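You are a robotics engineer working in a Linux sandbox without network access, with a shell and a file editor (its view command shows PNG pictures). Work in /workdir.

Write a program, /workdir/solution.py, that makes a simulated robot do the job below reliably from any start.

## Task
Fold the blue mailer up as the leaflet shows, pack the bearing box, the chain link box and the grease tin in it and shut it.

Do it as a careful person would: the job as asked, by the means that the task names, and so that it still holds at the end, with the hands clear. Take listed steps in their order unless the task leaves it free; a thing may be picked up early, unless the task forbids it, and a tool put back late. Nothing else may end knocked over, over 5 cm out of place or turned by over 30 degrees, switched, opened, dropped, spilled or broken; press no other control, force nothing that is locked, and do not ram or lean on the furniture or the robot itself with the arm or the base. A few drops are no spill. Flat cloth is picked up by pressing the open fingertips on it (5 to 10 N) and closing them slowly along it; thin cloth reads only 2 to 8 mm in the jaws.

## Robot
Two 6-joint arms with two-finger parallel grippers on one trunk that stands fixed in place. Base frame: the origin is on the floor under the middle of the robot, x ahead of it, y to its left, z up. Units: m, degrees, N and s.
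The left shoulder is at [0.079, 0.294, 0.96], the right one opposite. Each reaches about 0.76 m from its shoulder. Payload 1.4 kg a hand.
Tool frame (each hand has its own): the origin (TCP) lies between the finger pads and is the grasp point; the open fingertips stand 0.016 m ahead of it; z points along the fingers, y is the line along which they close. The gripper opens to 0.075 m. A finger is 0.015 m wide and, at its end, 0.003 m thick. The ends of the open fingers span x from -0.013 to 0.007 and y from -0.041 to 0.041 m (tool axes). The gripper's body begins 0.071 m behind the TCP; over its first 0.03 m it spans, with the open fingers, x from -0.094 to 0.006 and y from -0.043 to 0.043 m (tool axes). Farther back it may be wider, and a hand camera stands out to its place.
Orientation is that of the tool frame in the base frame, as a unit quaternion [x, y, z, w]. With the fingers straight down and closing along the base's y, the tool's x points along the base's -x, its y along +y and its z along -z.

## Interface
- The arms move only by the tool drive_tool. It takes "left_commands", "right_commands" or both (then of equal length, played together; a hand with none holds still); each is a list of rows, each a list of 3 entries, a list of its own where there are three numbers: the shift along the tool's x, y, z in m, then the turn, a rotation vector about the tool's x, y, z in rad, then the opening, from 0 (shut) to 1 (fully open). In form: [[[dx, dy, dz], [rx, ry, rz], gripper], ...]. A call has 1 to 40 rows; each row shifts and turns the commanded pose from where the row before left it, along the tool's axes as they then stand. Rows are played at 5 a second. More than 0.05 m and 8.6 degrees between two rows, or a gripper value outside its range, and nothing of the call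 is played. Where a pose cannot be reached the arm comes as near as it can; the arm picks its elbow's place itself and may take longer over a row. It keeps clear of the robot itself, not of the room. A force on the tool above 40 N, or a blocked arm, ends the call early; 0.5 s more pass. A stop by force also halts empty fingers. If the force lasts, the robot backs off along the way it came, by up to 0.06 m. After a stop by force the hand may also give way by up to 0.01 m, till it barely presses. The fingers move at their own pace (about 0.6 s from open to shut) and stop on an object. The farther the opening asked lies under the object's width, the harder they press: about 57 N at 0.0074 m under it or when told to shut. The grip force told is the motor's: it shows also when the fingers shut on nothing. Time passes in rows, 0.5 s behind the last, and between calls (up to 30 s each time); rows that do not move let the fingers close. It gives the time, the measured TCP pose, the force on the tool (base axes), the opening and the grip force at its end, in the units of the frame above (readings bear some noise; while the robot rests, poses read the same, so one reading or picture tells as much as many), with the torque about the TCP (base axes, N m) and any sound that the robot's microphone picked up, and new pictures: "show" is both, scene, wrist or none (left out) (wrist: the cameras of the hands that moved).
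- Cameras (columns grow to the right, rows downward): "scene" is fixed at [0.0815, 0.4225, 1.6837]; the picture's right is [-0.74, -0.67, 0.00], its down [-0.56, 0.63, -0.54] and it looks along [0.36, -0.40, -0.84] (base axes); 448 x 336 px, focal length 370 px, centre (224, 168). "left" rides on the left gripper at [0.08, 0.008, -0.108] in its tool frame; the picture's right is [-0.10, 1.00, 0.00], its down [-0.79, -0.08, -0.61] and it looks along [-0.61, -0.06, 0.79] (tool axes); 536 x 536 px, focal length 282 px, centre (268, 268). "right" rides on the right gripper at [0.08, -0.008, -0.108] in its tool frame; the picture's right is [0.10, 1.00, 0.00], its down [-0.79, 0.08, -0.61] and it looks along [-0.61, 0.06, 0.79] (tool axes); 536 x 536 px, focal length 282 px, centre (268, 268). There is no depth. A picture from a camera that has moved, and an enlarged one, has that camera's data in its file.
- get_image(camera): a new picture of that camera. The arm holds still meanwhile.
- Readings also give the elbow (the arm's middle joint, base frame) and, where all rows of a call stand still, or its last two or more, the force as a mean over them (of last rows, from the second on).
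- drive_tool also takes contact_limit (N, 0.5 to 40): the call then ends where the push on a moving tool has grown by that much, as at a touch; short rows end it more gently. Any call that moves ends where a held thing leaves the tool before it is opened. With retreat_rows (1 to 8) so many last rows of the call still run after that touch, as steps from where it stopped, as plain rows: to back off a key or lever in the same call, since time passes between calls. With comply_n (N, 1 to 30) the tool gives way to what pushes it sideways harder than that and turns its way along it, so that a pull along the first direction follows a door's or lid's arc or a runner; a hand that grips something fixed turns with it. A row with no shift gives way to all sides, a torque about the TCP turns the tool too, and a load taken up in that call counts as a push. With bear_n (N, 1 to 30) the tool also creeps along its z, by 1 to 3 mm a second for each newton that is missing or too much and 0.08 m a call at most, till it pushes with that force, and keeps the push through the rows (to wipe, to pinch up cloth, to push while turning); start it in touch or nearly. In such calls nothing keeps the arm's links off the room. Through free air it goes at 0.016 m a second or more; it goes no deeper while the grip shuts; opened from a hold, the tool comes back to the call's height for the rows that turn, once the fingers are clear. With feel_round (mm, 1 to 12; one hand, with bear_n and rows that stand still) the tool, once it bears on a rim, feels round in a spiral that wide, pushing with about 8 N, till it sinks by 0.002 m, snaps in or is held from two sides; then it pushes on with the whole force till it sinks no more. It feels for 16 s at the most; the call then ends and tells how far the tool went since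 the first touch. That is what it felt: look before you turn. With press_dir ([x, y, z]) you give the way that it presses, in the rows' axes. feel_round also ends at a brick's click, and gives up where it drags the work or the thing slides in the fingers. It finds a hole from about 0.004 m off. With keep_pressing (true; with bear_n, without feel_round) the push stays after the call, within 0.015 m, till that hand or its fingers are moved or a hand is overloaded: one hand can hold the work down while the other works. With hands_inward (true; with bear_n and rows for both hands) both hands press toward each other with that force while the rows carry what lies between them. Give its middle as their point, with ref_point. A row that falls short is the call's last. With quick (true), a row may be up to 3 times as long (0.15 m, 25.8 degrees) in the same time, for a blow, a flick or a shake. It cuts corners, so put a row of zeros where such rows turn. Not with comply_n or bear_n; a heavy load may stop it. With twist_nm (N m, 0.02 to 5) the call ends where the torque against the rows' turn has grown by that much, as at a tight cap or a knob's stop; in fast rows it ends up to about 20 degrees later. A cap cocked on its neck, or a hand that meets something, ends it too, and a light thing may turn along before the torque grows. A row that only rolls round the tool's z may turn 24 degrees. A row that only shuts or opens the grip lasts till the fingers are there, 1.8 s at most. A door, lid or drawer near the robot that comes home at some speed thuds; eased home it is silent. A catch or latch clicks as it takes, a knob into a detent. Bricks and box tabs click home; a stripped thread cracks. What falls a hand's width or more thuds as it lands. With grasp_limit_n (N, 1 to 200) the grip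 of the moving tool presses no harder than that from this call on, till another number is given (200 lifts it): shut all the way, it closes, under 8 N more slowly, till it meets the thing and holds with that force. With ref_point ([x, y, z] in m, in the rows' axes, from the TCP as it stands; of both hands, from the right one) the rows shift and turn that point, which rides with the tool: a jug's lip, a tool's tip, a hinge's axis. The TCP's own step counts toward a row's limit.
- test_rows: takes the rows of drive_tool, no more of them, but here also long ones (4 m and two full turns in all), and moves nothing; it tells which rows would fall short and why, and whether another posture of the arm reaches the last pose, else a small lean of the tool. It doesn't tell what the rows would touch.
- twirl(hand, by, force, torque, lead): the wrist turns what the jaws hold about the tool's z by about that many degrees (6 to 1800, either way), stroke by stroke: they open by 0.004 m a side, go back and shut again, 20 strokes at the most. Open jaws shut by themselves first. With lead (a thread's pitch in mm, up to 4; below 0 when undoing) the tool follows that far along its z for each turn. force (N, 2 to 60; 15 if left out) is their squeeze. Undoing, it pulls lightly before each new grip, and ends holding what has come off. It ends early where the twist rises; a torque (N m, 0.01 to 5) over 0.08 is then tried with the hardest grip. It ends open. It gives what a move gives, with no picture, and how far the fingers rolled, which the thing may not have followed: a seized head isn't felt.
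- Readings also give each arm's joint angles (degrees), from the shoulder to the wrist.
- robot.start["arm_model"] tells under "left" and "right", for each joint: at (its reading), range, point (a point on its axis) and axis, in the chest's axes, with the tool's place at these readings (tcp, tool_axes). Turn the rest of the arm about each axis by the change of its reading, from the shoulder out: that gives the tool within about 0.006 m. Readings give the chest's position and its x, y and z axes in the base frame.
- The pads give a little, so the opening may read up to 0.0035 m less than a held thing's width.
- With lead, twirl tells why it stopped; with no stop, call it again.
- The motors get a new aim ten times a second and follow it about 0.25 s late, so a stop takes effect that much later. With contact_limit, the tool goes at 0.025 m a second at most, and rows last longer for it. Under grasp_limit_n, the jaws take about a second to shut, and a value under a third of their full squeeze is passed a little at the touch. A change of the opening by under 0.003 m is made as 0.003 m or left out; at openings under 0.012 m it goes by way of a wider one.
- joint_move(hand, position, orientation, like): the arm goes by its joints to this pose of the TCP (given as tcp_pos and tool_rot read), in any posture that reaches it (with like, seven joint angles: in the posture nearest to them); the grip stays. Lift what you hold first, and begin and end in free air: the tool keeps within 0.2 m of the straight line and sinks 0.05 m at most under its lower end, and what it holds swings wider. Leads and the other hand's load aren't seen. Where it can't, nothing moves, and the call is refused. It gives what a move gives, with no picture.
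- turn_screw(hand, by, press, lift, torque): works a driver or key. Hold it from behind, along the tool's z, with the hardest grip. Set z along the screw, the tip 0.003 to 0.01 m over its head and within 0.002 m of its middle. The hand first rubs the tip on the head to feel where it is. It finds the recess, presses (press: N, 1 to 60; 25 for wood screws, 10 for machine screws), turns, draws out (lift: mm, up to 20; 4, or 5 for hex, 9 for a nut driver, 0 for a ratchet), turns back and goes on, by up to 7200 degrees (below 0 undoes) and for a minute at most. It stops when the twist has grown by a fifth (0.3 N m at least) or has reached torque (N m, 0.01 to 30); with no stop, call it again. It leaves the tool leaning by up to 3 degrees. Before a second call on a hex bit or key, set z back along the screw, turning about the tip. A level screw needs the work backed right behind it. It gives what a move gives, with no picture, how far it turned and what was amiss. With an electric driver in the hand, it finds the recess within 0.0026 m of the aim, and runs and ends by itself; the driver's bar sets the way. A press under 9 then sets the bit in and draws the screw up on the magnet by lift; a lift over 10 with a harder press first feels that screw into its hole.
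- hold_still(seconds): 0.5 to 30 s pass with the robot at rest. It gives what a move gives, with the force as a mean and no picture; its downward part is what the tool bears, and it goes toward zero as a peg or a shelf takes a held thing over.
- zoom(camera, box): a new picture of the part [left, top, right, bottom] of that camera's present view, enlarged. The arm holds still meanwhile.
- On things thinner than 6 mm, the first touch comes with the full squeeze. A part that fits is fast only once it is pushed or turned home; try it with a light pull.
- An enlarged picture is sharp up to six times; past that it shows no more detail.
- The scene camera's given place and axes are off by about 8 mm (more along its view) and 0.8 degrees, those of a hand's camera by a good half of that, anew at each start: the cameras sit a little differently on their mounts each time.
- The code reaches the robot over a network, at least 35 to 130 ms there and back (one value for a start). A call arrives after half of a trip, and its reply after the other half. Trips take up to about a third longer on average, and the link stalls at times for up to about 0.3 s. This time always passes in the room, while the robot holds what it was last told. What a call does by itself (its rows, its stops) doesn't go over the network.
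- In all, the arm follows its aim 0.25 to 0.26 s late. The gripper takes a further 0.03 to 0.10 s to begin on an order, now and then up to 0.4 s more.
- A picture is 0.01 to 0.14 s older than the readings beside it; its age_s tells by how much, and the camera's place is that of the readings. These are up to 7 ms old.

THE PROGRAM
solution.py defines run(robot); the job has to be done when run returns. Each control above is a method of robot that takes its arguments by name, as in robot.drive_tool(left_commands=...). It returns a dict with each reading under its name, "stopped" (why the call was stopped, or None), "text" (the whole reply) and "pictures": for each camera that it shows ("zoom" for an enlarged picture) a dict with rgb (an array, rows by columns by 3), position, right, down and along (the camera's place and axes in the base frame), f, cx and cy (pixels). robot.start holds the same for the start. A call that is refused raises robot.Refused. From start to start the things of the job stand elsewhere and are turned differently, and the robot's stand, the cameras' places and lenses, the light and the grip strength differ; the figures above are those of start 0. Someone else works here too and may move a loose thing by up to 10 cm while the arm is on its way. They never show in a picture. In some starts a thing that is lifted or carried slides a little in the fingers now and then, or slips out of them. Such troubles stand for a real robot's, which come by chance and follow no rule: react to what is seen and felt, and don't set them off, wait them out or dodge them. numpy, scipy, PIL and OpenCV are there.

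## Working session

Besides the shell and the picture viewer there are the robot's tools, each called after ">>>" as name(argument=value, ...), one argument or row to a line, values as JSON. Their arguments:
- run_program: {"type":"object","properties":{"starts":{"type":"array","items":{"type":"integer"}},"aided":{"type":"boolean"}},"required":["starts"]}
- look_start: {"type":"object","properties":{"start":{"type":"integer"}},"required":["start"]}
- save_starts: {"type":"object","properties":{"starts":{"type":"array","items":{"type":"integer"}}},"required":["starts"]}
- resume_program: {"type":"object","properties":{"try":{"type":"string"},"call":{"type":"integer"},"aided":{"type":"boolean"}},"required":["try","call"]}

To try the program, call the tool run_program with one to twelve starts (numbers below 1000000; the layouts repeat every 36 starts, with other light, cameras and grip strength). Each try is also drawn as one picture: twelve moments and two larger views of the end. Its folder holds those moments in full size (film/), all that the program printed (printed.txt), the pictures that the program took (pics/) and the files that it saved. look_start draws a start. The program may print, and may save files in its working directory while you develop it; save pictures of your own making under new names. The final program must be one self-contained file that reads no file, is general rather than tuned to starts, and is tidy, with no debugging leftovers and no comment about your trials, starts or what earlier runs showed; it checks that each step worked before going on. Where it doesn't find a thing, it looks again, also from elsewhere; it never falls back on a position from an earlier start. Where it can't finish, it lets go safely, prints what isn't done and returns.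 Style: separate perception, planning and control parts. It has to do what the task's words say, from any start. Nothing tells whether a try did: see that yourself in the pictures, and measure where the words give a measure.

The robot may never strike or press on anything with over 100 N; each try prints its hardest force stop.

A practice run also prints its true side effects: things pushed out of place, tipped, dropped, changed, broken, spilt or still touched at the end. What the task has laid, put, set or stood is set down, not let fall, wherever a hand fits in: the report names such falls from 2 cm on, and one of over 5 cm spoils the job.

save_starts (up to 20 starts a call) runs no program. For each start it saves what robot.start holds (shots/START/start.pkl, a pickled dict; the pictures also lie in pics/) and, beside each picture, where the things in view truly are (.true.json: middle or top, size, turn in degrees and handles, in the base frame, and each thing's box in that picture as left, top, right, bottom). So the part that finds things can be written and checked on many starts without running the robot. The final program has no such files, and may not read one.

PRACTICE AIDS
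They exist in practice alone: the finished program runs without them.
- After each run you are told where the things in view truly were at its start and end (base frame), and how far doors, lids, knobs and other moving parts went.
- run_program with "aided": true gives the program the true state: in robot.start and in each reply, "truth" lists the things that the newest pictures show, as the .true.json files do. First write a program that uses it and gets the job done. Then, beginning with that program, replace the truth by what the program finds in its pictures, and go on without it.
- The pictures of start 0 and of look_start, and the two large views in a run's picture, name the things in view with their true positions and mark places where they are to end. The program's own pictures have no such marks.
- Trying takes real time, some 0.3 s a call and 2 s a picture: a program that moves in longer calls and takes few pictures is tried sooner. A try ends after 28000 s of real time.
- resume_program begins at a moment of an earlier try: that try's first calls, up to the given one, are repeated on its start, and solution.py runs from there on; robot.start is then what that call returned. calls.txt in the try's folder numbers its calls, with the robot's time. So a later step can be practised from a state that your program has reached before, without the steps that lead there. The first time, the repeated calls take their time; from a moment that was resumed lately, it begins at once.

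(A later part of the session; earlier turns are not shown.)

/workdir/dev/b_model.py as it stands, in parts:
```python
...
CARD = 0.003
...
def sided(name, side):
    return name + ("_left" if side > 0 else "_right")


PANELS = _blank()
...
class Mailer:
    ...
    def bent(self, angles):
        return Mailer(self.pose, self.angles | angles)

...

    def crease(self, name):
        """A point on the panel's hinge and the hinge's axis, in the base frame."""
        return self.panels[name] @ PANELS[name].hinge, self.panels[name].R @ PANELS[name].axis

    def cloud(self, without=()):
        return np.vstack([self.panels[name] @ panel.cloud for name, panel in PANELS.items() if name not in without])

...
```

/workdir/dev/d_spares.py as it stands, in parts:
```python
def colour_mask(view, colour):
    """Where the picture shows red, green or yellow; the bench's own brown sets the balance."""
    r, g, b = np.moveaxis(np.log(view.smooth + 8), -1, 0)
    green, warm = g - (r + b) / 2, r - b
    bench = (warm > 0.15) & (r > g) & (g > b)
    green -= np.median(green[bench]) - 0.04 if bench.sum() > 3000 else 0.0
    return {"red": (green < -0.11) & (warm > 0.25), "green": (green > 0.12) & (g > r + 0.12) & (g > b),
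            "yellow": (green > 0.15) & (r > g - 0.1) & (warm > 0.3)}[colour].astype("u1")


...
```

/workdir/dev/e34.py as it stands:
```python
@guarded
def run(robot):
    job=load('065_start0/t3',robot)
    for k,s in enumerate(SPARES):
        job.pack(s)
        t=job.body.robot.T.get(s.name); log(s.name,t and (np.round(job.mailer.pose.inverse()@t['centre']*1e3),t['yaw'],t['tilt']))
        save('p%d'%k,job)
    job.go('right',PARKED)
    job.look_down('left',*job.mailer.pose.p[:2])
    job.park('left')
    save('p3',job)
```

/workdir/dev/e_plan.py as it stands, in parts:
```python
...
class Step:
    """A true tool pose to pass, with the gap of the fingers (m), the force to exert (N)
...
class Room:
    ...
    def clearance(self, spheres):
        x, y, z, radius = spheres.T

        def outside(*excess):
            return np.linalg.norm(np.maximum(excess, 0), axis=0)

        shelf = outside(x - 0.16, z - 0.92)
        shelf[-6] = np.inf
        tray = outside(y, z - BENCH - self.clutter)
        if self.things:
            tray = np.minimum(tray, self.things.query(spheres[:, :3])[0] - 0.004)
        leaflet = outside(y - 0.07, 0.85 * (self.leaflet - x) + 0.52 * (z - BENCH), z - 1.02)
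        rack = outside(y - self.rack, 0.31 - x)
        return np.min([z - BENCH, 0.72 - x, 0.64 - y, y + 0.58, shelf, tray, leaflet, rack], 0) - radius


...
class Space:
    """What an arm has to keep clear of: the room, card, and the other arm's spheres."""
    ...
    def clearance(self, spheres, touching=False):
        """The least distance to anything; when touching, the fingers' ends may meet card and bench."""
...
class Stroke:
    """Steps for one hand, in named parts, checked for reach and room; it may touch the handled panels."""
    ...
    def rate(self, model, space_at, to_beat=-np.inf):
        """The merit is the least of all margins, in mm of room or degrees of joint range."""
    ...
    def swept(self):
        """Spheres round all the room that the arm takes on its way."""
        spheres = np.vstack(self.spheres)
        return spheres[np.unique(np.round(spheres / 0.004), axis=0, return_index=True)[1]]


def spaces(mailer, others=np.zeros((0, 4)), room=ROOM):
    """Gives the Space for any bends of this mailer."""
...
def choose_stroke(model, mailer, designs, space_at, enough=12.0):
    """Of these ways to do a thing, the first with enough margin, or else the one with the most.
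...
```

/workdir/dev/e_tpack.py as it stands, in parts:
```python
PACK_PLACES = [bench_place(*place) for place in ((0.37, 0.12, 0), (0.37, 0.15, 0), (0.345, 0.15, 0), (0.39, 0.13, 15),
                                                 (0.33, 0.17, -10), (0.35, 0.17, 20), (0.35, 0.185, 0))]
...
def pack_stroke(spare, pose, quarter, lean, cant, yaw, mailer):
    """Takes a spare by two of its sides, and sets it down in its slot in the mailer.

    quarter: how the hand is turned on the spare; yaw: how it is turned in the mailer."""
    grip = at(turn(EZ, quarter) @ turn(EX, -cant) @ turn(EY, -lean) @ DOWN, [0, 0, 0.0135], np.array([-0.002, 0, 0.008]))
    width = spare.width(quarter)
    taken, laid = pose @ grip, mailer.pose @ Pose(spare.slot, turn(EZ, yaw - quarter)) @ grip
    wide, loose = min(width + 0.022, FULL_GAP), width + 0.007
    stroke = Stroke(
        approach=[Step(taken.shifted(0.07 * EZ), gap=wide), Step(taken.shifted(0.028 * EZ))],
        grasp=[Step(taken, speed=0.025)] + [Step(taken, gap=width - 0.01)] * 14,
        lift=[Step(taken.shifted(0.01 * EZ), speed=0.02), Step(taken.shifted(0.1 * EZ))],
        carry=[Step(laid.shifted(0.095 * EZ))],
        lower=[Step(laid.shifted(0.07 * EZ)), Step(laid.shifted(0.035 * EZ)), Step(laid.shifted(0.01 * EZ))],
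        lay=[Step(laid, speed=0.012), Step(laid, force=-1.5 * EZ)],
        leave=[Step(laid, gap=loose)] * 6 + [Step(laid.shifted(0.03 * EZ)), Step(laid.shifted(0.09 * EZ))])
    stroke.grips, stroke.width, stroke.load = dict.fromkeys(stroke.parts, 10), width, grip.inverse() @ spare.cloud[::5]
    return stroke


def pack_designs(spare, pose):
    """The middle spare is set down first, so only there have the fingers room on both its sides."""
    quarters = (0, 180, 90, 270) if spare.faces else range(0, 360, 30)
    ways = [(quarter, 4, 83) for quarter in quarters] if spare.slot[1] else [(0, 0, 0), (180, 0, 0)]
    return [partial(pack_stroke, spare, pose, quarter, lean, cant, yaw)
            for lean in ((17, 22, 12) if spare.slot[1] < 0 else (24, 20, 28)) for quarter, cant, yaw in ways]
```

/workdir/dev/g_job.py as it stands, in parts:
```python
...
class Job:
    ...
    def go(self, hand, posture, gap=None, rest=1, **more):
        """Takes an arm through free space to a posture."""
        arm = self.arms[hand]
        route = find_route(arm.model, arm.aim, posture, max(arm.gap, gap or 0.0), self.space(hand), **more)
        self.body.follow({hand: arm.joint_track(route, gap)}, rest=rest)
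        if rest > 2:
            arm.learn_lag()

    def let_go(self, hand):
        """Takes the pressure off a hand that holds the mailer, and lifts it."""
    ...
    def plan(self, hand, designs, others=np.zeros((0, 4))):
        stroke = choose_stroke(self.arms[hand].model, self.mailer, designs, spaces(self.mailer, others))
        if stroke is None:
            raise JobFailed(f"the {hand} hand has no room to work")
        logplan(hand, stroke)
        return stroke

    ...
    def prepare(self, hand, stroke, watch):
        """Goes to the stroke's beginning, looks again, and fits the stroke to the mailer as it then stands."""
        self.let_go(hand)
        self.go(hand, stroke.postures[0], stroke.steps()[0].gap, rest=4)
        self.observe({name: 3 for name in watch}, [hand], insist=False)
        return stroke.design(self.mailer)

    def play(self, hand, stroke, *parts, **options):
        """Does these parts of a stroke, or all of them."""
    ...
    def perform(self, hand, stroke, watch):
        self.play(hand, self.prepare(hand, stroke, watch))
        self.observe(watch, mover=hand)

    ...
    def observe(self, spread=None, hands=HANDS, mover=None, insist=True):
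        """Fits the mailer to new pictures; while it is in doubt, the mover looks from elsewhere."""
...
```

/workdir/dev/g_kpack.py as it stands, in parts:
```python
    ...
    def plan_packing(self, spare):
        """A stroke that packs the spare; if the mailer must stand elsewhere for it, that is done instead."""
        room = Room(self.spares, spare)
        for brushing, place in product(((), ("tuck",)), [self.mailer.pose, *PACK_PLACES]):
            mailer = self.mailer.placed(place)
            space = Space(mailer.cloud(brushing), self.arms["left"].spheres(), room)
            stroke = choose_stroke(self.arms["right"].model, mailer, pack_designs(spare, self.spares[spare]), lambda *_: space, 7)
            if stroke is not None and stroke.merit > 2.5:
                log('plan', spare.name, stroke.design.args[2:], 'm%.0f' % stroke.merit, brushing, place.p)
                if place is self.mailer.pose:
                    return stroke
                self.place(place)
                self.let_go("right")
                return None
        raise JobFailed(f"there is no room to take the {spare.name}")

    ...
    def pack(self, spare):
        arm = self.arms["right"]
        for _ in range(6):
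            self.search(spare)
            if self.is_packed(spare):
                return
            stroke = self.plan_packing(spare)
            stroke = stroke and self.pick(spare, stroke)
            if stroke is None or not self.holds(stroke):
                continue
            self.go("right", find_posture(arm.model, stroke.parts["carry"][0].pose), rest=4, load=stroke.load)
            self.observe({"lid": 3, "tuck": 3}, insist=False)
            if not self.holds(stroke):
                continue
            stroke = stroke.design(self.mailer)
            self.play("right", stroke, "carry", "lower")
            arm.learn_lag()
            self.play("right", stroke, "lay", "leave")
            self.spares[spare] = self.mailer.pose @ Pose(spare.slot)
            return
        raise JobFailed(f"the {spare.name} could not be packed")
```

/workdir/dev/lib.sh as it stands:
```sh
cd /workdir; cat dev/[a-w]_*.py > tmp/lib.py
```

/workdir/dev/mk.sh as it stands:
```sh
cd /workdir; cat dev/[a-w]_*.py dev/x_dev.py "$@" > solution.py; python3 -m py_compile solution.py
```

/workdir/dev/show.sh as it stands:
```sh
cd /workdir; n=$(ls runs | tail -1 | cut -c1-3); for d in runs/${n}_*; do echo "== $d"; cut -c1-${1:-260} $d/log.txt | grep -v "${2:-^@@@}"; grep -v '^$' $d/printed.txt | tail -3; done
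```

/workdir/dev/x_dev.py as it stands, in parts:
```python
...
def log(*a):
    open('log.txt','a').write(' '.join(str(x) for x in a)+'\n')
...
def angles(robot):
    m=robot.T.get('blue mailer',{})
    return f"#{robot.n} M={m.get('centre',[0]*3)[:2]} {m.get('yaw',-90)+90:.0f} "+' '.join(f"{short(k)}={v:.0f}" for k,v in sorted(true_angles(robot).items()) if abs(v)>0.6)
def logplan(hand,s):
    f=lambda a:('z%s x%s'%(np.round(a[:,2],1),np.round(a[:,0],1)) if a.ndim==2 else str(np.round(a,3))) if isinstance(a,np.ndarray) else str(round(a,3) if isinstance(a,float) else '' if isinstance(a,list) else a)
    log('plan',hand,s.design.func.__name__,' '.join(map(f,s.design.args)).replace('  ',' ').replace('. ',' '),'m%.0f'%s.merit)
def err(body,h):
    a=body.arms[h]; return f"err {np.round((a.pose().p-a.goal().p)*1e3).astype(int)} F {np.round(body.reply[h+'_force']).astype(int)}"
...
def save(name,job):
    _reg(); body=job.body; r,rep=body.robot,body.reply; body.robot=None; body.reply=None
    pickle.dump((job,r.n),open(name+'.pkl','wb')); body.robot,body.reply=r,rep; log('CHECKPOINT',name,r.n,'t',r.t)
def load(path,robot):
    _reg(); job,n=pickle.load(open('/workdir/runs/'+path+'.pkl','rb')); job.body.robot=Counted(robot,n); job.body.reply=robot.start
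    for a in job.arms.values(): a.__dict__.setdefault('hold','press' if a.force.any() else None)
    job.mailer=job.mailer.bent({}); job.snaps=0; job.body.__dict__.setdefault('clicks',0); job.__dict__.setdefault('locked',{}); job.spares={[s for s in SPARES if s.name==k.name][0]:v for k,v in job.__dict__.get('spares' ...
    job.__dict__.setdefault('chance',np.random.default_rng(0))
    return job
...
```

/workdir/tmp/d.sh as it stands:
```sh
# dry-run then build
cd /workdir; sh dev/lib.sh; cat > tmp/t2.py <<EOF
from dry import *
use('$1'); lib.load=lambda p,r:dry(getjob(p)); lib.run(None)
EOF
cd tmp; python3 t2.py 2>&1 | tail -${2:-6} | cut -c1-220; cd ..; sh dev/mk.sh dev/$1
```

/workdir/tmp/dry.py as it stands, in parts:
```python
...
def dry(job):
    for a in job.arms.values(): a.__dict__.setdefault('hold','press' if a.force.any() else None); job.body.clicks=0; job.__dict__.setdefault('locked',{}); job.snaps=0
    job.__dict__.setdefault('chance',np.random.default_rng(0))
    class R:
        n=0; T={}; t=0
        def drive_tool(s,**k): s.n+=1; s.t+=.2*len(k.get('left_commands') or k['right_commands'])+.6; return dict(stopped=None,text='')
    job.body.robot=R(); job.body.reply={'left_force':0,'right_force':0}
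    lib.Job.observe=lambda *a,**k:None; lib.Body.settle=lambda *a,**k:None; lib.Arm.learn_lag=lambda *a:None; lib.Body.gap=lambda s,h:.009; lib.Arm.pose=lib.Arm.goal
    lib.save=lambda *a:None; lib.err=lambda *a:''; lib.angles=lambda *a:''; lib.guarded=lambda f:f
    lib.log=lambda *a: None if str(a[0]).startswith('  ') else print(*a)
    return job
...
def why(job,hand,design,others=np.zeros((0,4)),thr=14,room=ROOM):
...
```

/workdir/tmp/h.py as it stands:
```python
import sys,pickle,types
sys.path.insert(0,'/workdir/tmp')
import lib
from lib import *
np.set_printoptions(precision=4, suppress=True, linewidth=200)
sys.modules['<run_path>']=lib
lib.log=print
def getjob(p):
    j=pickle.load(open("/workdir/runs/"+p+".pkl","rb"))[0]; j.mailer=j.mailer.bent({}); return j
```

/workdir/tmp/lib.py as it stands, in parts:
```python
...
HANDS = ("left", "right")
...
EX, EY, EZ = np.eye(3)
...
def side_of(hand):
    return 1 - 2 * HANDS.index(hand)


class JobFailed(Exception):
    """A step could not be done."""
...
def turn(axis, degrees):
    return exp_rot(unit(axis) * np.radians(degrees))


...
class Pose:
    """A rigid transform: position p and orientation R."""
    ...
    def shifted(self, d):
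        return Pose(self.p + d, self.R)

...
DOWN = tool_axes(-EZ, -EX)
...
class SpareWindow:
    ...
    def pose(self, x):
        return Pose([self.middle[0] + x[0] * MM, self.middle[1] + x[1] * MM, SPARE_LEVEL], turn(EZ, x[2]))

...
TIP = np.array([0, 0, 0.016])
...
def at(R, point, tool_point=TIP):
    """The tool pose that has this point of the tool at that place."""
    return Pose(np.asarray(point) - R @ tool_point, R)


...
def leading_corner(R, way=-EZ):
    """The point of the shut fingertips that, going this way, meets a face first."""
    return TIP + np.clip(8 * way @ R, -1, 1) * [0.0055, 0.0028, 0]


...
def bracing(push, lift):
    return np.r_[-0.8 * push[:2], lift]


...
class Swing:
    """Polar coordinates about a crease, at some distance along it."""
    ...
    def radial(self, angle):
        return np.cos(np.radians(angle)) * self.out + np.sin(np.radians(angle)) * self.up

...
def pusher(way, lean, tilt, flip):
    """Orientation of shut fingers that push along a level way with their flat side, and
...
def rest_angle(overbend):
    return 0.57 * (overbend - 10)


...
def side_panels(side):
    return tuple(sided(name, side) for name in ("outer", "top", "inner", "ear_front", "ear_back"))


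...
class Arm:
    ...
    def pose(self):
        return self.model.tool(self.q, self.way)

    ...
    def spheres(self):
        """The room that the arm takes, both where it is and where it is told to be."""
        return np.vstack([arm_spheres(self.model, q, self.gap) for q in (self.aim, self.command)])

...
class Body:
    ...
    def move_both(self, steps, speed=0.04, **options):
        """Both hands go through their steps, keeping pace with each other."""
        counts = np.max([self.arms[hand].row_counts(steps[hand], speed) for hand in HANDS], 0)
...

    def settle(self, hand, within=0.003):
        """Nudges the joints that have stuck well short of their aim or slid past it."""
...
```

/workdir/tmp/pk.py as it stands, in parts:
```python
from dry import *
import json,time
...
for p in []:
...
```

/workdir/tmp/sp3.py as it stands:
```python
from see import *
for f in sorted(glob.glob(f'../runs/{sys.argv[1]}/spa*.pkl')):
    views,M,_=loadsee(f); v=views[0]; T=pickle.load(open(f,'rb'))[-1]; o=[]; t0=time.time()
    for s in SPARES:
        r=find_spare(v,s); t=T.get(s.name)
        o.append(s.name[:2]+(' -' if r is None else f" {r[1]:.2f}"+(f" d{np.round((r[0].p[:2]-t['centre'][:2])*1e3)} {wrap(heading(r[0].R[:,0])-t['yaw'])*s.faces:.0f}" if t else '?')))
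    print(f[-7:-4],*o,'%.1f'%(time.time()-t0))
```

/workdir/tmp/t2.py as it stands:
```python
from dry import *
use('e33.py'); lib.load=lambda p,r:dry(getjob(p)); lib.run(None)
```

View /workdir/tmp/m.png

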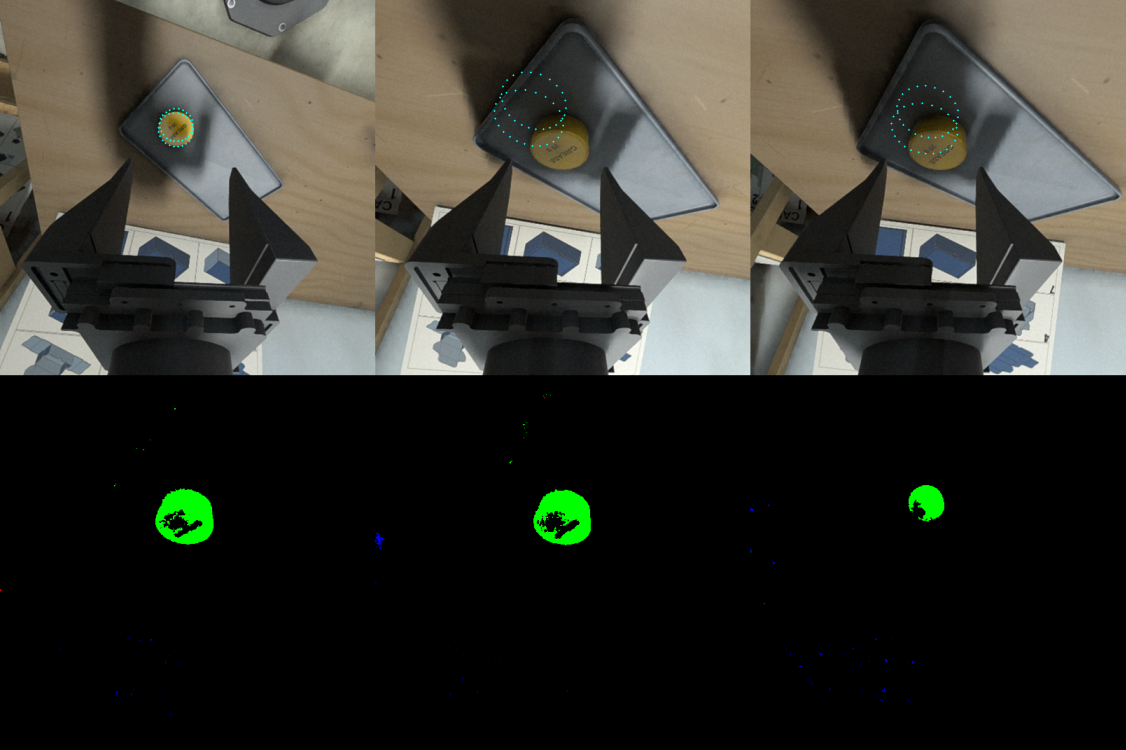

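```bash
cd /workdir; python3 - <<'E'
def sub(f,a,b):
    s=open(f).read(); assert a in s,(f,a); open(f,'w').write(s.replace(a,b))
sub('dev/d_spares.py','''    return {"red": (green < -0.11) & (warm > 0.25), "green": (green > 0.12) & (g > r + 0.12) & (g > b),
            "yellow": (green > 0.15) & (r > g - 0.1) & (warm > 0.3)}[colour].astype("u1")
''','''    mask = {"red": (green < -0.11) & (warm > 0.25), "green": (green > 0.12) & (g > r + 0.12) & (g > b),
            "yellow": (green > 0.15) & (r > g - 0.1) & (warm > 0.3)}[colour]
    _, labels, stats, _ = cv2.connectedComponentsWithStats(mask.astype("u1"))
    return (mask & (stats[labels, cv2.CC_STAT_AREA] > 30)).astype("u1")
''')
sub('dev/e_tpack.py','''    return [partial(pack_stroke, spare, pose, quarter, lean, cant, yaw)
            for lean in ((17, 22, 12) if spare.slot[1] < 0 else (24, 20, 28)) for quarter, cant, yaw in ways]''','''    leans = {-1: (17, 22, 12), 0: (31, 27, 23), 1: (24, 20, 28)}[np.sign(spare.slot[1])]
    return [partial(pack_stroke, spare, pose, quarter, lean, cant, yaw) for lean in leans for quarter, cant, yaw in ways]''')
f='dev/g_kpack.py'
sub(f,'for brushing, place in product(((), ("tuck",)), [self.mailer.pose, *PACK_PLACES]):','for place, brushing in product([self.mailer.pose, *PACK_PLACES], ((), ("tuck",))):')
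sub(f,'stroke, "carry", "lower")','stroke, "lower")')
sub('dev/e_tpack.py','carry=[Step(laid.shifted(0.095 * EZ))]','carry=[Step(laid.shifted(0.1 * EZ))]')
E
sh dev/mk.sh dev/e34.py; sh dev/lib.sh; cd tmp; python3 sp3.py 067_start0 | tail -5; python3 pk.py
```

```text
463 ch - be - gr 0.92 d[-11.  -3.] 0 0.1
466 ch - be - gr 0.89 d[-12.  -5.] 0 0.1
469 ch - be - gr 0.92 d[-11.  -3.] 0 0.1
472 ch - be - gr 0.89 d[-12.  -5.] 0 0.1
475 ch - be - gr 0.93 d[-12.  -3.] 0 0.1
0 [21, 13, 19, 21, 0, 21, 0] [8, 4, 4, 1, 4, 0, 0] [4, 4, 6, 0, 8, 0, 7] | 1 [21] [8] [4, 4, 6] | 2 [21] [8] [4, 4, 6] | 3 [21] [8] [4, 4, 6] | 4 [21] [8] [4, 4, 6] | 5 [9] [8] [4, 4, 6] | 6 [21] [8] [4, 4, 6] | 7 [21] [4, 4, 4, 1, 4, 0, 0] [4, 4, 6] | 8 [21] [8] [4, 4, 6] | 9 [21] [8] [4, 4, 6] | 10 [21] [8] [4, 4, 6] | 11 [21] [8] [4, 4, 6] | 12 [21] [8] [4, 4, 6] | 13 [21] [8] [4, 4, 6] | 14 [21] [8] [4, 4, 6] | 15 [21] [8] [4, 4, 6] | 16 [21] [8] [4, 4, 6] | 17 [17] [8] [4, 4, 6] | 18 [21] [8] [4, 4, 6] | 19 [21] [8] [4, 4, 6] | 20 [21] [8] [4, 4, 6] | 21 [21] [8] [4, 4, 6] | 22 [21] [8] [4, 4, 6] | 23 [21] [8] [4, 4, 6] | 24 [21] [8] [4, 4, 6] | 25 [21] [8] [0, 4, 6] | 26 [21] [8] [4, 4, 6] | 27 [21] [8] [4, 4, 6] | 28 [21] [8] [4, 4, 6] | 29 [21] [8] [4, 4, 6] | 30 [21] [8] [4, 4, 6] | 31 [21] [8] [4, 4, 6] | 32 [21] [8] [4, 4, 6] | 33 [17] [7] [4, 4, 6] | 34 [8] [8] [4, 4, 6] | 35 [11] [8] [4, 4, 6] | 
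```

>>> resume_program(
  try="065_start0",
  call=403,
  aided=true,
)

```text
start 0: the program ran to its end; ended at 1140 s after 47 calls; force stops 0; side effects: none; picture: runs/068_start0/film.png
truly, at the start (base frame, m): blue mailer middle [0.488, 0.246, 0.741], turned -85.0 degrees; bearing box middle [0.511, -0.099, 0.752], turned -27.0 degrees; blue mailer inside top [0.492, 0.246, 0.743], turned -85.0 degrees; chain link box middle [0.473, -0.162, 0.752], turned -34.0 degrees; grease tin middle [0.436, -0.224, 0.753], turned -31.0 degrees; blue mailer front wall middle [0.401, 0.238, 0.741], turned to 0.0 degrees (shut 90.0, open 0.0); blue mailer right front ear middle [0.412, 0.124, 0.741], turned to -0.0 degrees (shut 90.0, open 0.0); blue mailer left front ear middle [0.392, 0.353, 0.741], turned to -0.0 degrees (shut 90.0, open 0.0); blue mailer right outer wall middle [0.499, 0.121, 0.741], turned to -0.0 degrees (shut 90.0, open 0.0); blue mailer right wall top middle [0.502, 0.087, 0.741], turned to 0.0 degrees (shut 90.0, open 0.0); blue mailer left outer wall middle [0.477, 0.37, 0.741], turned to -0.0 degrees (shut 90.0, open 0.0); blue mailer right inner wall middle [0.505, 0.053, 0.741], turned to 0.0 degrees (shut 90.0, open 0.0); blue mailer back wall middle [0.576, 0.254, 0.741], turned to -0.0 degrees (shut 90.0, open 0.0); blue mailer left wall top middle [0.474, 0.405, 0.741], turned to 0.0 degrees (shut 90.0, open 0.0); blue mailer right back ear middle [0.584, 0.139, 0.741], turned to 0.0 degrees (shut 90.0, open 0.0); blue mailer left inner wall middle [0.471, 0.439, 0.741], turned to 0.0 degrees (shut 90.0, open 0.0)
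truly, at the end (base frame, m): blue mailer middle [0.374, 0.131, 0.741], turned -90.0 degrees; bearing box middle [0.377, 0.178, 0.751], turned -8.0 degrees; blue mailer inside top [0.378, 0.131, 0.743], turned -90.0 degrees; chain link box middle [0.374, 0.129, 0.751], turned 0.0 degrees; grease tin middle [0.375, 0.084, 0.752], turned 49.0 degrees; blue mailer right wall top middle [0.374, 0.041, 0.805], turned to 81.1 degrees (shut 90.0, open 0.0); blue mailer lid middle [0.433, 0.131, 0.859], turned to -1.5 degrees (shut 90.0, open 0.0); blue mailer right lid wing middle [0.433, 0.026, 0.86], turned to -0.2 degrees (shut 90.0, open 0.0); blue mailer right inner wall middle [0.374, 0.045, 0.775], turned to 98.2 degrees (shut 90.0, open 0.0); blue mailer right outer wall middle [0.374, 0.038, 0.773], turned to 89.6 degrees (shut 90.0, open 0.0); blue mailer back wall middle [0.431, 0.131, 0.773], turned to 89.4 degrees (shut 90.0, open 0.0); blue mailer front wall middle [0.318, 0.131, 0.773], turned to 89.8 degrees (shut 90.0, open 0.0); blue mailer tuck flap middle [0.436, 0.131, 0.942], turned to -0.4 degrees (shut 90.0, open 0.0); blue mailer left wall top middle [0.374, 0.221, 0.805], turned to 80.6 degrees (shut 90.0, open 0.0); blue mailer left inner wall middle [0.374, 0.218, 0.775], turned to 98.6 degrees (shut 90.0, open 0.0); blue mailer left outer wall middle [0.374, 0.225, 0.773], turned to 89.6 degrees (shut 90.0, open 0.0)
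truly, parts that move: blue mailer front wall turns from 90 (shut) to 0 (open) degrees: 0 at the start, 0 to 90.6 on the way, 89.8 at the end; blue mailer right front ear turns from 90 (shut) to 0 (open) degrees: -0 at the start, -0 to 89.5 on the way, 89.5 at the end; blue mailer left front ear turns from 90 (shut) to 0 (open) degrees: -0 at the start, -0 to 89.5 on the way, 89.5 at the end; blue mailer right outer wall turns from 90 (shut) to 0 (open) degrees: -0 at the start, -0 to 89.6 on the way, 89.6 at the end; blue mailer right wall top turns from 90 (shut) to 0 (open) degrees: 0 at the start, 0 to 81.1 on the way, 81.1 at the end; blue mailer left outer wall turns from 90 (shut) to 0 (open) degrees: -0 at the start, -0 to 89.6 on the way, 89.6 at the end; blue mailer right inner wall turns from 90 (shut) to 0 (open) degrees: 0 at the start, 0 to 98.2 on the way, 98.2 at the end; blue mailer back wall turns from 90 (shut) to 0 (open) degrees: -0 at the start, -0 to 89.4 on the way, 89.4 at the end
```

```bash
cd /workdir; sh dev/show.sh 200
```

```text
== runs/068_start0
      #404 M=[0.376, 0.131, 0.741] 1.0 t0
  spares#405 ch 0.76 [ 0.463 -0.166] d[-10.  -4.] 0 be 0.59 [ 0.503 -0.099] d[-8.  0.] -2 gr 0.93 [ 0.426 -0.227] d[-10.  -3.] 0
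plan chain link box (0, 31, 0, 0) m21 () [0.37   0.1273 0.743 ]
  spares#408 ch 0.76 [ 0.462 -0.165] d[-11.  -3.] -1
    grasp err [ 0  0 -1] F [0 0 3] gap 35.4
STOP stopped in row 12 (right hand): the held thing left the tool; the comm ['right'] ('left', [0.6, 0.2, -1.0], [0.3, -0.6, -1.3]) ('right', [-0.1, -0.1, 3.1], [-0.5, -0.3, -1.1])
    lift err [-2 -1  0] F [ 1  0 -2] gap 27.8
  spares#413 ch 0.77 [ 0.462 -0.167] d[-11.  -5.] -1 be 0.72 [ 0.5   -0.104] d[-11.  -5.] 0 gr 0.93 [ 0.423 -0.228] d[-13.  -4.] 0
plan chain link box (0, 31, 0, 0) m21 () [0.37   0.1273 0.743 ]
  spares#416 ch 0.76 [ 0.462 -0.166] d[-11.  -4.] -1
    grasp err [ 0 -1 -1] F [ 0 -1  3] gap 35.2
    lift err [-4 -2 -2] F [ 0  0 -2] gap 35.2
  see#421 [0.367 0.127] 0.0 s0.89/343 lid=2(-0) 
    lower err [-2 -1 -4] F [1 0 1] gap 35.2
    lay err [-1  0 -2] F [-1  0  4] gap 35.2
chain link box (array([8., 2., 8.]), 0.0, 0)
CHECKPOINT p0 424 t 1056.6
  spares#426 ch - be 0.79 [ 0.502 -0.101] d[-9. -2.] -0 gr 0.81 [ 0.423 -0.227] d[-13.  -3.] 0
plan bearing box (90, 28, 4, 83) m4 () [0.3668 0.1273 0.743 ]
  spares#429 be 0.80 [ 0.5   -0.103] d[-11.  -4.] -0
    grasp err [-1  0 -1] F [0 0 4] gap 46.5
    lift err [-3 -1 -5] F [-1  0 -3] gap 46.5
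  see#434 [0.366 0.127] -0.1 s0.85/148 lid=2(-0) 
    lower err [-3 -1 -2] F [0 0 0] gap 46.5
    lay err [-1  0 -1] F [1 1 3] gap 46.5
bearing box (array([ 8., 51.,  8.]), -7.0, 0)
CHECKPOINT p1 437 t 1100.3
  spares#439 ch - be - gr 0.89 [ 0.426 -0.227] d[-10.  -3.] 0
plan grease tin (0, 17, 4, 83) m10 ('tuck',) [0.3664 0.1267 0.743 ]
  spares#442 gr 0.93 [ 0.424 -0.227] d[-12.  -3.] 0
    grasp err [-1  0 -1] F [0 0 4] gap 45.3
    lift err [-1  0  0] F [-1  0 -2] gap 45.3
  see#447 [0.364 0.129] -0.9 s0.93/217 lid=1(-2) 
      #448 lid=-3
    lower err [ 0 -1  0] F [0 0 1] gap 45.3
    lay err [-1  0 -1] F [0 0 3] gap 45.3
grease tin (array([ 11., -45.,   9.]), 49.0, 0)
CHECKPOINT p2 450 t 1140.0
EXC JobFailed('there is no free way for the arm') [('go', 1907), ('find_route', 1094)]
```

```bash
cd /workdir; python3 - <<'E'
def sub(f,a,b):
    s=open(f).read(); assert a in s,(f,a); open(f,'w').write(s.replace(a,b))
sub('dev/e_plan.py','rack = outside(y - self.rack, 0.31 - x)','rack = outside(y - self.rack, 0.36 - x)')
sub('dev/b_model.py','''    def crease(self, name):''','''    def opening(self):
        """How many degrees the lid stands above its shut position."""
        return 180 - self.angles["back"] - self.angles["lid"]

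    def crease(self, name):''')
open('dev/e_ulid.py','w').write('''

def spring_force(name, angle, rest, radius):
    """What it takes to hold a flap at this angle, pushing so far from its crease."""
    length = np.ptp(PANELS[name].outline @ PANELS[name].axis)
    return 0.013 * length * max(angle - max(rest, rest_angle(angle)), 0) / radius


def through(points, pace):
    """Pairs of angles along straight lines through these points."""
    return [np.array(a) + k * np.subtract(b, a) for a, b in zip(points, points[1:])
            for k in np.linspace(0, 1, 2 + int(np.abs(np.subtract(b, a)).max() / pace))[1:]]


def wing_stroke(side, lean, ahead, roll, mailer):
    """One hand's half of folding both wings in, and drawing the lid down by them till they are inside the walls."""
    wing, upright = sided("wing", side), 180 - mailer.angles["back"]
    R = mailer.pose.R @ turn(EX, -side * lean) @ turn(EY, -ahead) @ turn(EZ, side * roll) @ DOWN
    corner = TIP + [0.0055, -side * 0.003, 0]
    opening, now = mailer.opening(), mailer.angles[wing]

    def step(opening, angle, behind=0.0, **more):
        bends = {"lid": upright - opening, wing: angle}
        panel = mailer.bent(bends).panels[wing]
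        force = spring_force(wing, angle, now, 0.044) * (behind == 0) * panel.R[:, 2]
        return Step(at(R, panel @ [0.1933, side * 0.1256, -CARD - behind], corner), force=force, bends=bends, **more)

    start, end = step(opening, now, 0.012), step(39, 88, 0.01)
    folding = [(opening, now), (min(opening, 76), max(now, 22)), (76, max(now, 50)), (84, 75), (84, 100), (60, 100), (38, 97)]
    return Stroke(
        handled=(wing,),
        approach=[Step(start.pose @ Pose(-0.05 * EZ), gap=0.0), start],
        work=[step(*angles, speed=0.025) for angles in [folding[0]] + through(folding, 9)],
        leave=[step(38, 88), end, Step(end.pose @ Pose(-0.04 * EZ))])


def wing_designs(side):
    return [partial(wing_stroke, side, lean, ahead, roll)
            for lean in (30, 36) for ahead in (0, 8, 16) for roll in (0, -15, 15)]


def tuck_stroke(radius, path, along, lean, flip, mailer):
    """A fingertip on the back of the tuck flap bends it and, by friction, steers the lid.

    path: the lid's opening and the flap's angle, from the first push to where the flap is let go."""
    upright, now = 180 - mailer.angles["back"], mailer.angles["tuck"]

    def step(opening, angle, behind=0.0, **more):
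        bends = {"lid": upright - opening, "tuck": angle}
        panel = mailer.bent(bends).panels["tuck"]
        R, corner = pusher(mailer.pose.R[:, 0], lean, np.interp(angle - opening, (-40, 10, 60), (4, 20, 34)), flip)
        force = spring_force("tuck", angle, rest, radius) * (behind == 0) * panel.R[:, 2]
        return Step(at(R, panel @ [0.2286 + radius, along, -CARD - behind], corner), force=force, bends=bends, **more)

    rest, top = now, int(np.argmax([angle for _, angle in path]))
    start = step(mailer.opening(), now, 0.012)
    bending = [(mailer.opening(), now)] + [point for point in path[:top + 1] if point[1] > now]
    work = [step(*angles, speed=0.02) for angles in bending[:1] + through(bending, 8)]
    rest = rest_angle(path[top][1])
    end = step(*path[-1], 0.008)
    end.pose = end.pose.shifted(0.004 * EZ)
    return Stroke(
        handled=("tuck",),
        approach=[Step(start.pose @ Pose(-0.04 * EZ), gap=0.0), start],
        work=work, on=[step(*angles, speed=0.02) for angles in through(path[top:], 5)],
        leave=[end, Step(end.pose @ Pose(-0.04 * EZ))])


TUCK_BEND = 0.047, [(22, 14), (16, 35), (18, 58), (28, 78), (42, 92), (45, 112), (45, 56)]
TUCK_IN = 0.032, [(41, 80), (43, 100), (42, 118), (22, 117), (24, 103)]


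def tuck_designs(move, side):
    """side: that of the other hand, which holds the mailer."""
    return [partial(tuck_stroke, *move, side * along, lean, flip)
            for along in (0.015, 0, -0.015) for lean in (10, 20, 0, 30) for flip in (-1, 1)]


def steady_stroke(side, along, lean, tilt, flip, force, mailer, push=None):
    """The shut fingertips press on the top of a side wall, outside the lid's way."""
    wall = Swing(mailer, sided("outer", side), side * along)
    R, corner = pusher(-wall.out, lean, tilt, flip)
    top = at(R, wall.point(90, 0.0635, 0.0025), corner * [1, 0, 1])
    return Stroke(
        handled=side_panels(side),
        approach=[Step(top @ Pose(-0.04 * EZ), gap=0.0), Step(top.shifted(0.008 * EZ))],
        press=[Step(top, speed=0.015)] + [Step(top, force=-force * k * EZ) for k in (0.25, 0.5, 0.75, 1)],
        brace=[Step(top, force=bracing(push, -force))])


def steady_designs(side, force, **more):
    return [partial(steady_stroke, side, along, lean, tilt, flip, force, **more)
            for along in (0.0, 0.015, -0.015) for tilt in (26, 32) for lean in (0, 12, 24) for flip in (-1, 1)]


def shut_stroke(along, lean, tilt, flip, mailer):
    """The shut fingertips press the lid home by its front edge."""
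    lid, shut = Swing(mailer, "lid", along), 180 - mailer.angles["back"]
    R, _ = pusher(mailer.pose.R[:, 0], lean, tilt, flip)

    def step(angle, behind=0.0, force=0.0):
        point = lid.point(angle, 0.096, -CARD / 2 - behind)
        return Step(at(R, point, leading_corner(R)), force=force * lid.radial(angle + 90), bends={"lid": angle}, speed=0.025)

    start = step(min(mailer.angles["lid"], shut), 0.012)
    return Stroke(
        handled=("lid", "tuck"),
        approach=[Step(start.pose.shifted(0.03 * EZ), gap=0.0), start],
        work=[step(angle, force=2) for angle in np.linspace(start.bends["lid"], shut, 5)]
        + [step(shut, force=force) for force in (5, 8, 11, 14, 14, 14, 14)],
        leave=[step(shut, force=7), step(shut), step(shut, 0.01), step(shut, 0.05)])


def shut_designs():
    return [partial(shut_stroke, along, lean, tilt, flip)
            for along in (0.0, 0.02) for tilt in (8, 18) for lean in (10, 20, 0, 30) for flip in (-1, 1)]
''')
open('dev/g_llid.py','w').write('''
    # ---- the lid ----

    def fold_wings(self):
        watch = {"lid": 4, "tuck": 3, "wing_left": 4, "wing_right": 4}
        strokes = {hand: self.plan(hand, wing_designs(side_of(hand))) for hand in HANDS}
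        for hand, stroke in strokes.items():
            self.let_go(hand)
            self.go(hand, stroke.postures[0], 0.0, rest=4)
        self.observe(watch, insist=False)
        strokes = {hand: stroke.design(self.mailer) for hand, stroke in strokes.items()}
        for part in ("approach", "work", "leave"):
            steps = {hand: stroke.parts[part] for hand, stroke in strokes.items()}
            for k in range(0,len(steps['left']),self.chunk):
                self.body.move_both({h:s[k:k+self.chunk] for h,s in steps.items()}, rest=2 if part == "work" else 4)
                log('  ',part,k,steps['left'][k:k+self.chunk][-1].bends,err(self.body,'left'),err(self.body,'right'))
            if part == "approach":
                for hand in HANDS:
                    self.body.settle(hand)
        for stroke in strokes.values():
            self.mailer = self.mailer.bent(stroke.parts["leave"][0].bends)
        self.observe(watch | {"lid": 12}, mover="right")

    def steady(self, hand, work):
        """Holds the packed mailer by the top of a side wall, out of the way of the other hand's stroke."""
        states = {tuple(step.bends.items()) for step in work.steps() if step.bends}
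        card = np.vstack([self.mailer.bent(dict(bends)).cloud(side_panels(side_of(hand))) for bends in states | {()}])
        space = Space(card, work.swept())
        arm = self.arms[hand]
        if arm.hold and space.clearance(arm.spheres(), touching=True) > 0.002:
            return
        push = max((step.force for step in work.steps()), key=lambda force: np.linalg.norm(force[:2]))
        stroke = choose_stroke(arm.model, self.mailer, steady_designs(side_of(hand), 16, push=push), lambda *_: space)
        if stroke is None:
            raise JobFailed(f"the {hand} hand has no room to hold the mailer down")
        logplan(hand, stroke)
        self.play(hand, self.prepare(hand, stroke, []), "approach", "press")
        arm.hold = "press"

    def push_tuck(self, move):
        stroke = self.plan("right", tuck_designs(move, 1))
        self.steady("left", stroke)
        self.perform("right", stroke, {"lid": 10, "tuck": 12})

    def press_lid(self):
        self.perform("right", self.plan("right", shut_designs(), self.arms["left"].spheres()), {"lid": 5})
''')
open('dev/e35.py','w').write('''@guarded
def run(robot):
    job=load('068_start0/p2',robot); job.spares={}; job.chunk=4
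    job.fold_wings()
    save('l1',job)
    job.push_tuck(TUCK_BEND)
    save('l2',job)
    job.push_tuck(TUCK_IN)
    save('l3',job)
    job.press_lid()
    save('l4',job)
''')
sub('tmp/dry.py',"job.snaps=0","job.snaps=0; job.spares={}")
E
sh tmp/d.sh e35.py 30 | grep -v '^$'
```

```text
plan left wing_stroke 1 30 8 15 m18
plan right wing_stroke -1 30 0 15 m16
plan right tuck_stroke 0.047 0.015 20 -1 m14
plan left steady_stroke 1 0.0 0 26 -1 16 m14
plan right tuck_stroke 0.032 0.015 10 -1 m12
Traceback (most recent call last):
  File "/workdir/tmp/t2.py", line 2, in <module>
    use('e35.py'); lib.load=lambda p,r:dry(getjob(p)); lib.run(None)
                                                       ~~~~~~~^^^^^^
  File "<string>", line 8, in run
  File "/workdir/tmp/lib.py", line 2447, in push_tuck
    self.steady("left", stroke)
    ~~~~~~~~~~~^^^^^^^^^^^^^^^^
  File "/workdir/tmp/lib.py", line 2440, in steady
    raise JobFailed(f"the {hand} hand has no room to hold the mailer down")
lib.JobFailed: the left hand has no room to hold the mailer down
```

```bash
cd /workdir/tmp; cat > ld.py <<'E'
from dry import *
job=dry(getjob('068_start0/p2')); job.spares={}
job.mailer=job.mailer.bent({'lid':48,'tuck':58,'wing_left':90,'wing_right':90})
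for along in (0.015,0,-.02):
  for lean in (10,20,30):
    d=partial(tuck_stroke,*TUCK_IN,along,lean,-1); s=d(job.mailer); s.rate(job.arms['right'].model,spaces(job.mailer)); print('--',along,lean,round(s.merit))
    if s.merit<0: continue
    for a,t in ((0,26),(.02,32)):
        why(job,'left',partial(steady_stroke,1,a,0,t,-1,16,push=np.array([3,0,0])),s.swept(),thr=8)
E
python3 ld.py | cut -c1-200
```

```text
-- 0.015 10 15
(1, 0, 0, 26, -1, 16) approach0:armlink6=2 approach1:armlink6=-10 press0:armlink6=-11
(1, 0.02, 0, 32, -1, 16) approach1:armlink6=-1
-- 0.015 20 16
(1, 0, 0, 26, -1, 16) 
(1, 0.02, 0, 32, -1, 16) 
-- 0.015 30 16
(1, 0, 0, 26, -1, 16) 
(1, 0.02, 0, 32, -1, 16) 
-- 0 10 16
(1, 0, 0, 26, -1, 16) approach1:armlink6=4 press0:armlink6=3
(1, 0.02, 0, 32, -1, 16) 
-- 0 20 16
(1, 0, 0, 26, -1, 16) 
(1, 0.02, 0, 32, -1, 16) 
-- 0 30 16
(1, 0, 0, 26, -1, 16) 
(1, 0.02, 0, 32, -1, 16) 
-- -0.02 10 16
(1, 0, 0, 26, -1, 16) 
(1, 0.02, 0, 32, -1, 16) 
-- -0.02 20 16
(1, 0, 0, 26, -1, 16) 
(1, 0.02, 0, 32, -1, 16) 
-- -0.02 30 16
(1, 0, 0, 26, -1, 16) 
(1, 0.02, 0, 32, -1, 16) 
```

```bash
cd /workdir; sed -i 's/for along in (0.015, 0, -0.015) for lean in (10, 20, 0, 30)/for along in (0.015, 0, -0.015) for lean in (20, 28, 12)/' dev/e_ulid.py; sed -i 's/for tilt in (8, 18) for lean in (10, 20, 0, 30)/for tilt in (8, 18) for lean in (20, 30, 10)/' dev/e_ulid.py; sh tmp/d.sh e35.py 30 | grep -v '^$'
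```

```text
plan left wing_stroke 1 30 8 15 m18
plan right wing_stroke -1 30 0 15 m16
plan right tuck_stroke 0.047 0.015 20 -1 m14
plan left steady_stroke 1 0.0 0 26 -1 16 m14
plan right tuck_stroke 0.032 0.015 20 -1 m16
plan right shut_stroke 0.0 20 8 -1 m23
```

>>> resume_program(
  try="068_start0",
  call=450,
  aided=true,
)

```text
start 0: the program ran to its end; ended at 1118 s after 2 calls; force stops 0; side effects: spare links was dropped, not set down; chain link box was let fall 12 cm into its place; picture: runs/069_start0/film.png
truly, at the start (base frame, m): blue mailer middle [0.488, 0.246, 0.741], turned -85.0 degrees; bearing box middle [0.511, -0.099, 0.752], turned -27.0 degrees; blue mailer inside top [0.492, 0.246, 0.743], turned -85.0 degrees; chain link box middle [0.473, -0.162, 0.752], turned -34.0 degrees; grease tin middle [0.436, -0.224, 0.753], turned -31.0 degrees; blue mailer front wall middle [0.401, 0.238, 0.741], turned to 0.0 degrees (shut 90.0, open 0.0); blue mailer right front ear middle [0.412, 0.124, 0.741], turned to -0.0 degrees (shut 90.0, open 0.0); blue mailer left front ear middle [0.392, 0.353, 0.741], turned to -0.0 degrees (shut 90.0, open 0.0); blue mailer right outer wall middle [0.499, 0.121, 0.741], turned to -0.0 degrees (shut 90.0, open 0.0); blue mailer right wall top middle [0.502, 0.087, 0.741], turned to 0.0 degrees (shut 90.0, open 0.0); blue mailer left outer wall middle [0.477, 0.37, 0.741], turned to -0.0 degrees (shut 90.0, open 0.0); blue mailer right inner wall middle [0.505, 0.053, 0.741], turned to 0.0 degrees (shut 90.0, open 0.0); blue mailer back wall middle [0.576, 0.254, 0.741], turned to -0.0 degrees (shut 90.0, open 0.0); blue mailer left wall top middle [0.474, 0.405, 0.741],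 turned to 0.0 degrees (shut 90.0, open 0.0); blue mailer right back ear middle [0.584, 0.139, 0.741], turned to 0.0 degrees (shut 90.0, open 0.0); blue mailer left inner wall middle [0.471, 0.439, 0.741], turned to 0.0 degrees (shut 90.0, open 0.0)
truly, at the end (base frame, m): blue mailer middle [0.376, 0.131, 0.741], turned -89.0 degrees; bearing box middle [0.511, -0.099, 0.752], turned -27.0 degrees; blue mailer inside top [0.38, 0.131, 0.743], turned -89.0 degrees; chain link box middle [0.474, -0.162, 0.752], turned -34.0 degrees; grease tin middle [0.436, -0.224, 0.753], turned -31.0 degrees; blue mailer left lid wing middle [0.433, 0.237, 0.86], turned to 0.0 degrees (shut 90.0, open 0.0); blue mailer left wall top middle [0.375, 0.221, 0.805], turned to 80.6 degrees (shut 90.0, open 0.0); blue mailer tuck flap middle [0.436, 0.131, 0.942], turned to -0.0 degrees (shut 90.0, open 0.0); blue mailer lid middle [0.434, 0.131, 0.859], turned to -0.3 degrees (shut 90.0, open 0.0); blue mailer left outer wall middle [0.375, 0.224, 0.773], turned to 89.6 degrees (shut 90.0, open 0.0); blue mailer left inner wall middle [0.375, 0.217, 0.775], turned to 98.7 degrees (shut 90.0, open 0.0); blue mailer back wall middle [0.433, 0.131, 0.773], turned to 89.2 degrees (shut 90.0, open 0.0); blue mailer front wall middle [0.32, 0.13, 0.773], turned to 90.6 degrees (shut 90.0, open 0.0); blue mailer right lid wing middle [0.436, 0.026, 0.86], turned to -0.2 degrees (shut 90.0, open 0.0); blue mailer right wall top middle [0.377, 0.041, 0.805], turned to 81.1 degrees (shut 90.0, open 0.0); blue mailer right inner wall middle [0.377, 0.044, 0.775], turned to 98.2 degrees (shut 90.0, open 0.0)
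truly, parts that move: blue mailer front wall turns from 90 (shut) to 0 (open) degrees: 0 at the start, 0 to 90.6 on the way, 90.6 at the end; blue mailer right front ear turns from 90 (shut) to 0 (open) degrees: -0 at the start, -0 to 89.5 on the way, 89.5 at the end; blue mailer left front ear turns from 90 (shut) to 0 (open) degrees: -0 at the start, -0 to -0 on the way, -0 at the end; blue mailer right outer wall turns from 90 (shut) to 0 (open) degrees: -0 at the start, -0 to 89.6 on the way, 89.6 at the end; blue mailer right wall top turns from 90 (shut) to 0 (open) degrees: 0 at the start, 0 to 81.1 on the way, 81.1 at the end; blue mailer left outer wall turns from 90 (shut) to 0 (open) degrees: -0 at the start, -0 to 89.6 on the way, 89.6 at the end; blue mailer right inner wall turns from 90 (shut) to 0 (open) degrees: 0 at the start, 0 to 98.2 on the way, 98.2 at the end; blue mailer back wall turns from 90 (shut) to 0 (open) degrees: -0 at the start, -0 to 89.2 on the way, 89.2 at the end
```

```bash
cd /workdir; sh dev/show.sh 200 | sed 's/np.float64//g; s/\(\.[0-9]\)[0-9]\{4,\}/\1/g'
```

```text
== runs/069_start0
plan left wing_stroke 1 30 8 15 m18
plan right wing_stroke -1 30 0 15 m16
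      #451 M=[0.376, 0.131, 0.741] 1.0 t0
EXC JobFailed('right hand out of reach, approached as far as the arm can: row 1 (row 1: joint 4 at its end (1 is at the shoulder); short by 0.02 m and 0.0 degrees)') [('fold_wings', 2414), ('go', 2028
```

```bash
cd /workdir; sed -i 's#068_start0/p2#067_start0/p1#' dev/e35.py; sh tmp/d.sh e35.py 30 | grep -v '^$'; cat > dev/show.sh <<'E'
cd /workdir; n=${3:-$(ls runs | tail -1 | cut -c1-3)}; for d in runs/${n}_*; do echo "== $d"; sed 's/np.float64//g; s/\(\.[0-9]\)[0-9]\{6,\}/\1/g' $d/log.txt | cut -c1-${1:-260} | grep -v "${2:-^@@@}"; grep -v '^$' $d/printed.txt | tail -3; done
E
```

```text
plan left wing_stroke 1 30 8 15 m18
plan right wing_stroke -1 30 0 15 m16
plan right tuck_stroke 0.047 0.015 20 -1 m13
plan left steady_stroke 1 0.0 0 26 -1 16 m15
plan right tuck_stroke 0.032 0.015 20 -1 m16
plan right shut_stroke 0.0 20 8 -1 m22
```

>>> resume_program(
  try="067_start0",
  call=431,
  aided=true,
)

```text
start 0: the program ran to its end; ended at 1290 s after 61 calls; force stops 0; side effects: none; picture: runs/070_start0/film.png
truly, at the start (base frame, m): blue mailer middle [0.488, 0.246, 0.741], turned -85.0 degrees; bearing box middle [0.511, -0.099, 0.752], turned -27.0 degrees; blue mailer inside top [0.492, 0.246, 0.743], turned -85.0 degrees; chain link box middle [0.473, -0.162, 0.752], turned -34.0 degrees; grease tin middle [0.436, -0.224, 0.753], turned -31.0 degrees; blue mailer front wall middle [0.401, 0.238, 0.741], turned to 0.0 degrees (shut 90.0, open 0.0); blue mailer right front ear middle [0.412, 0.124, 0.741], turned to -0.0 degrees (shut 90.0, open 0.0); blue mailer left front ear middle [0.392, 0.353, 0.741], turned to -0.0 degrees (shut 90.0, open 0.0); blue mailer right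 outer wall middle [0.499, 0.121, 0.741], turned to -0.0 degrees (shut 90.0, open 0.0); blue mailer right wall top middle [0.502, 0.087, 0.741], turned to 0.0 degrees (shut 90.0, open 0.0); blue mailer left outer wall middle [0.477, 0.37, 0.741], turned to -0.0 degrees (shut 90.0, open 0.0); blue mailer right inner wall middle [0.505, 0.053, 0.741], turned to 0.0 degrees (shut 90.0, open 0.0); blue mailer back wall middle [0.576, 0.254, 0.741], turned to -0.0 degrees (shut 90.0, open 0.0); blue mailer left wall top middle [0.474, 0.405, 0.741], turned to 0.0 degrees (shut 90.0, open 0.0); blue mailer right back ear middle [0.584, 0.139, 0.741], turned to 0.0 degrees (shut 90.0, open 0.0); blue mailer left inner wall middle [0.471, 0.439, 0.741], turned to 0.0 degrees (shut 90.0, open 0.0)
truly, at the end (base frame, m): grease tin middle [0.436, -0.224, 0.753], turned -31.0 degrees; spares tray middle [0.473, -0.162, 0.745], turned -31.0 degrees; mailer leaflet middle [0.752, -0.181, 0.873], turned -90.0 degrees
truly, parts that move: blue mailer front wall turns from 90 (shut) to 0 (open) degrees: 0 at the start, 0 to 90.6 on the way, 90.6 at the end; blue mailer right front ear turns from 90 (shut) to 0 (open) degrees: -0 at the start, -0 to 89.5 on the way, 89.5 at the end; blue mailer left front ear turns from 90 (shut) to 0 (open) degrees: -0 at the start, -0 to -0 on the way, -0 at the end; blue mailer right outer wall turns from 90 (shut) to 0 (open) degrees: -0 at the start, -0 to 89.6 on the way, 89.6 at the end; blue mailer right wall top turns from 90 (shut) to 0 (open) degrees: 0 at the start, 0 to 81.1 on the way, 81.1 at the end; blue mailer left outer wall turns from 90 (shut) to 0 (open) degrees: -0 at the start, -0 to 89.6 on the way, 89.6 at the end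; blue mailer right inner wall turns from 90 (shut) to 0 (open) degrees: 0 at the start, 0 to 98.2 on the way, 98.2 at the end; blue mailer back wall turns from 90 (shut) to 0 (open) degrees: -0 at the start, -0 to 89.2 on the way, 89.1 at the end
```

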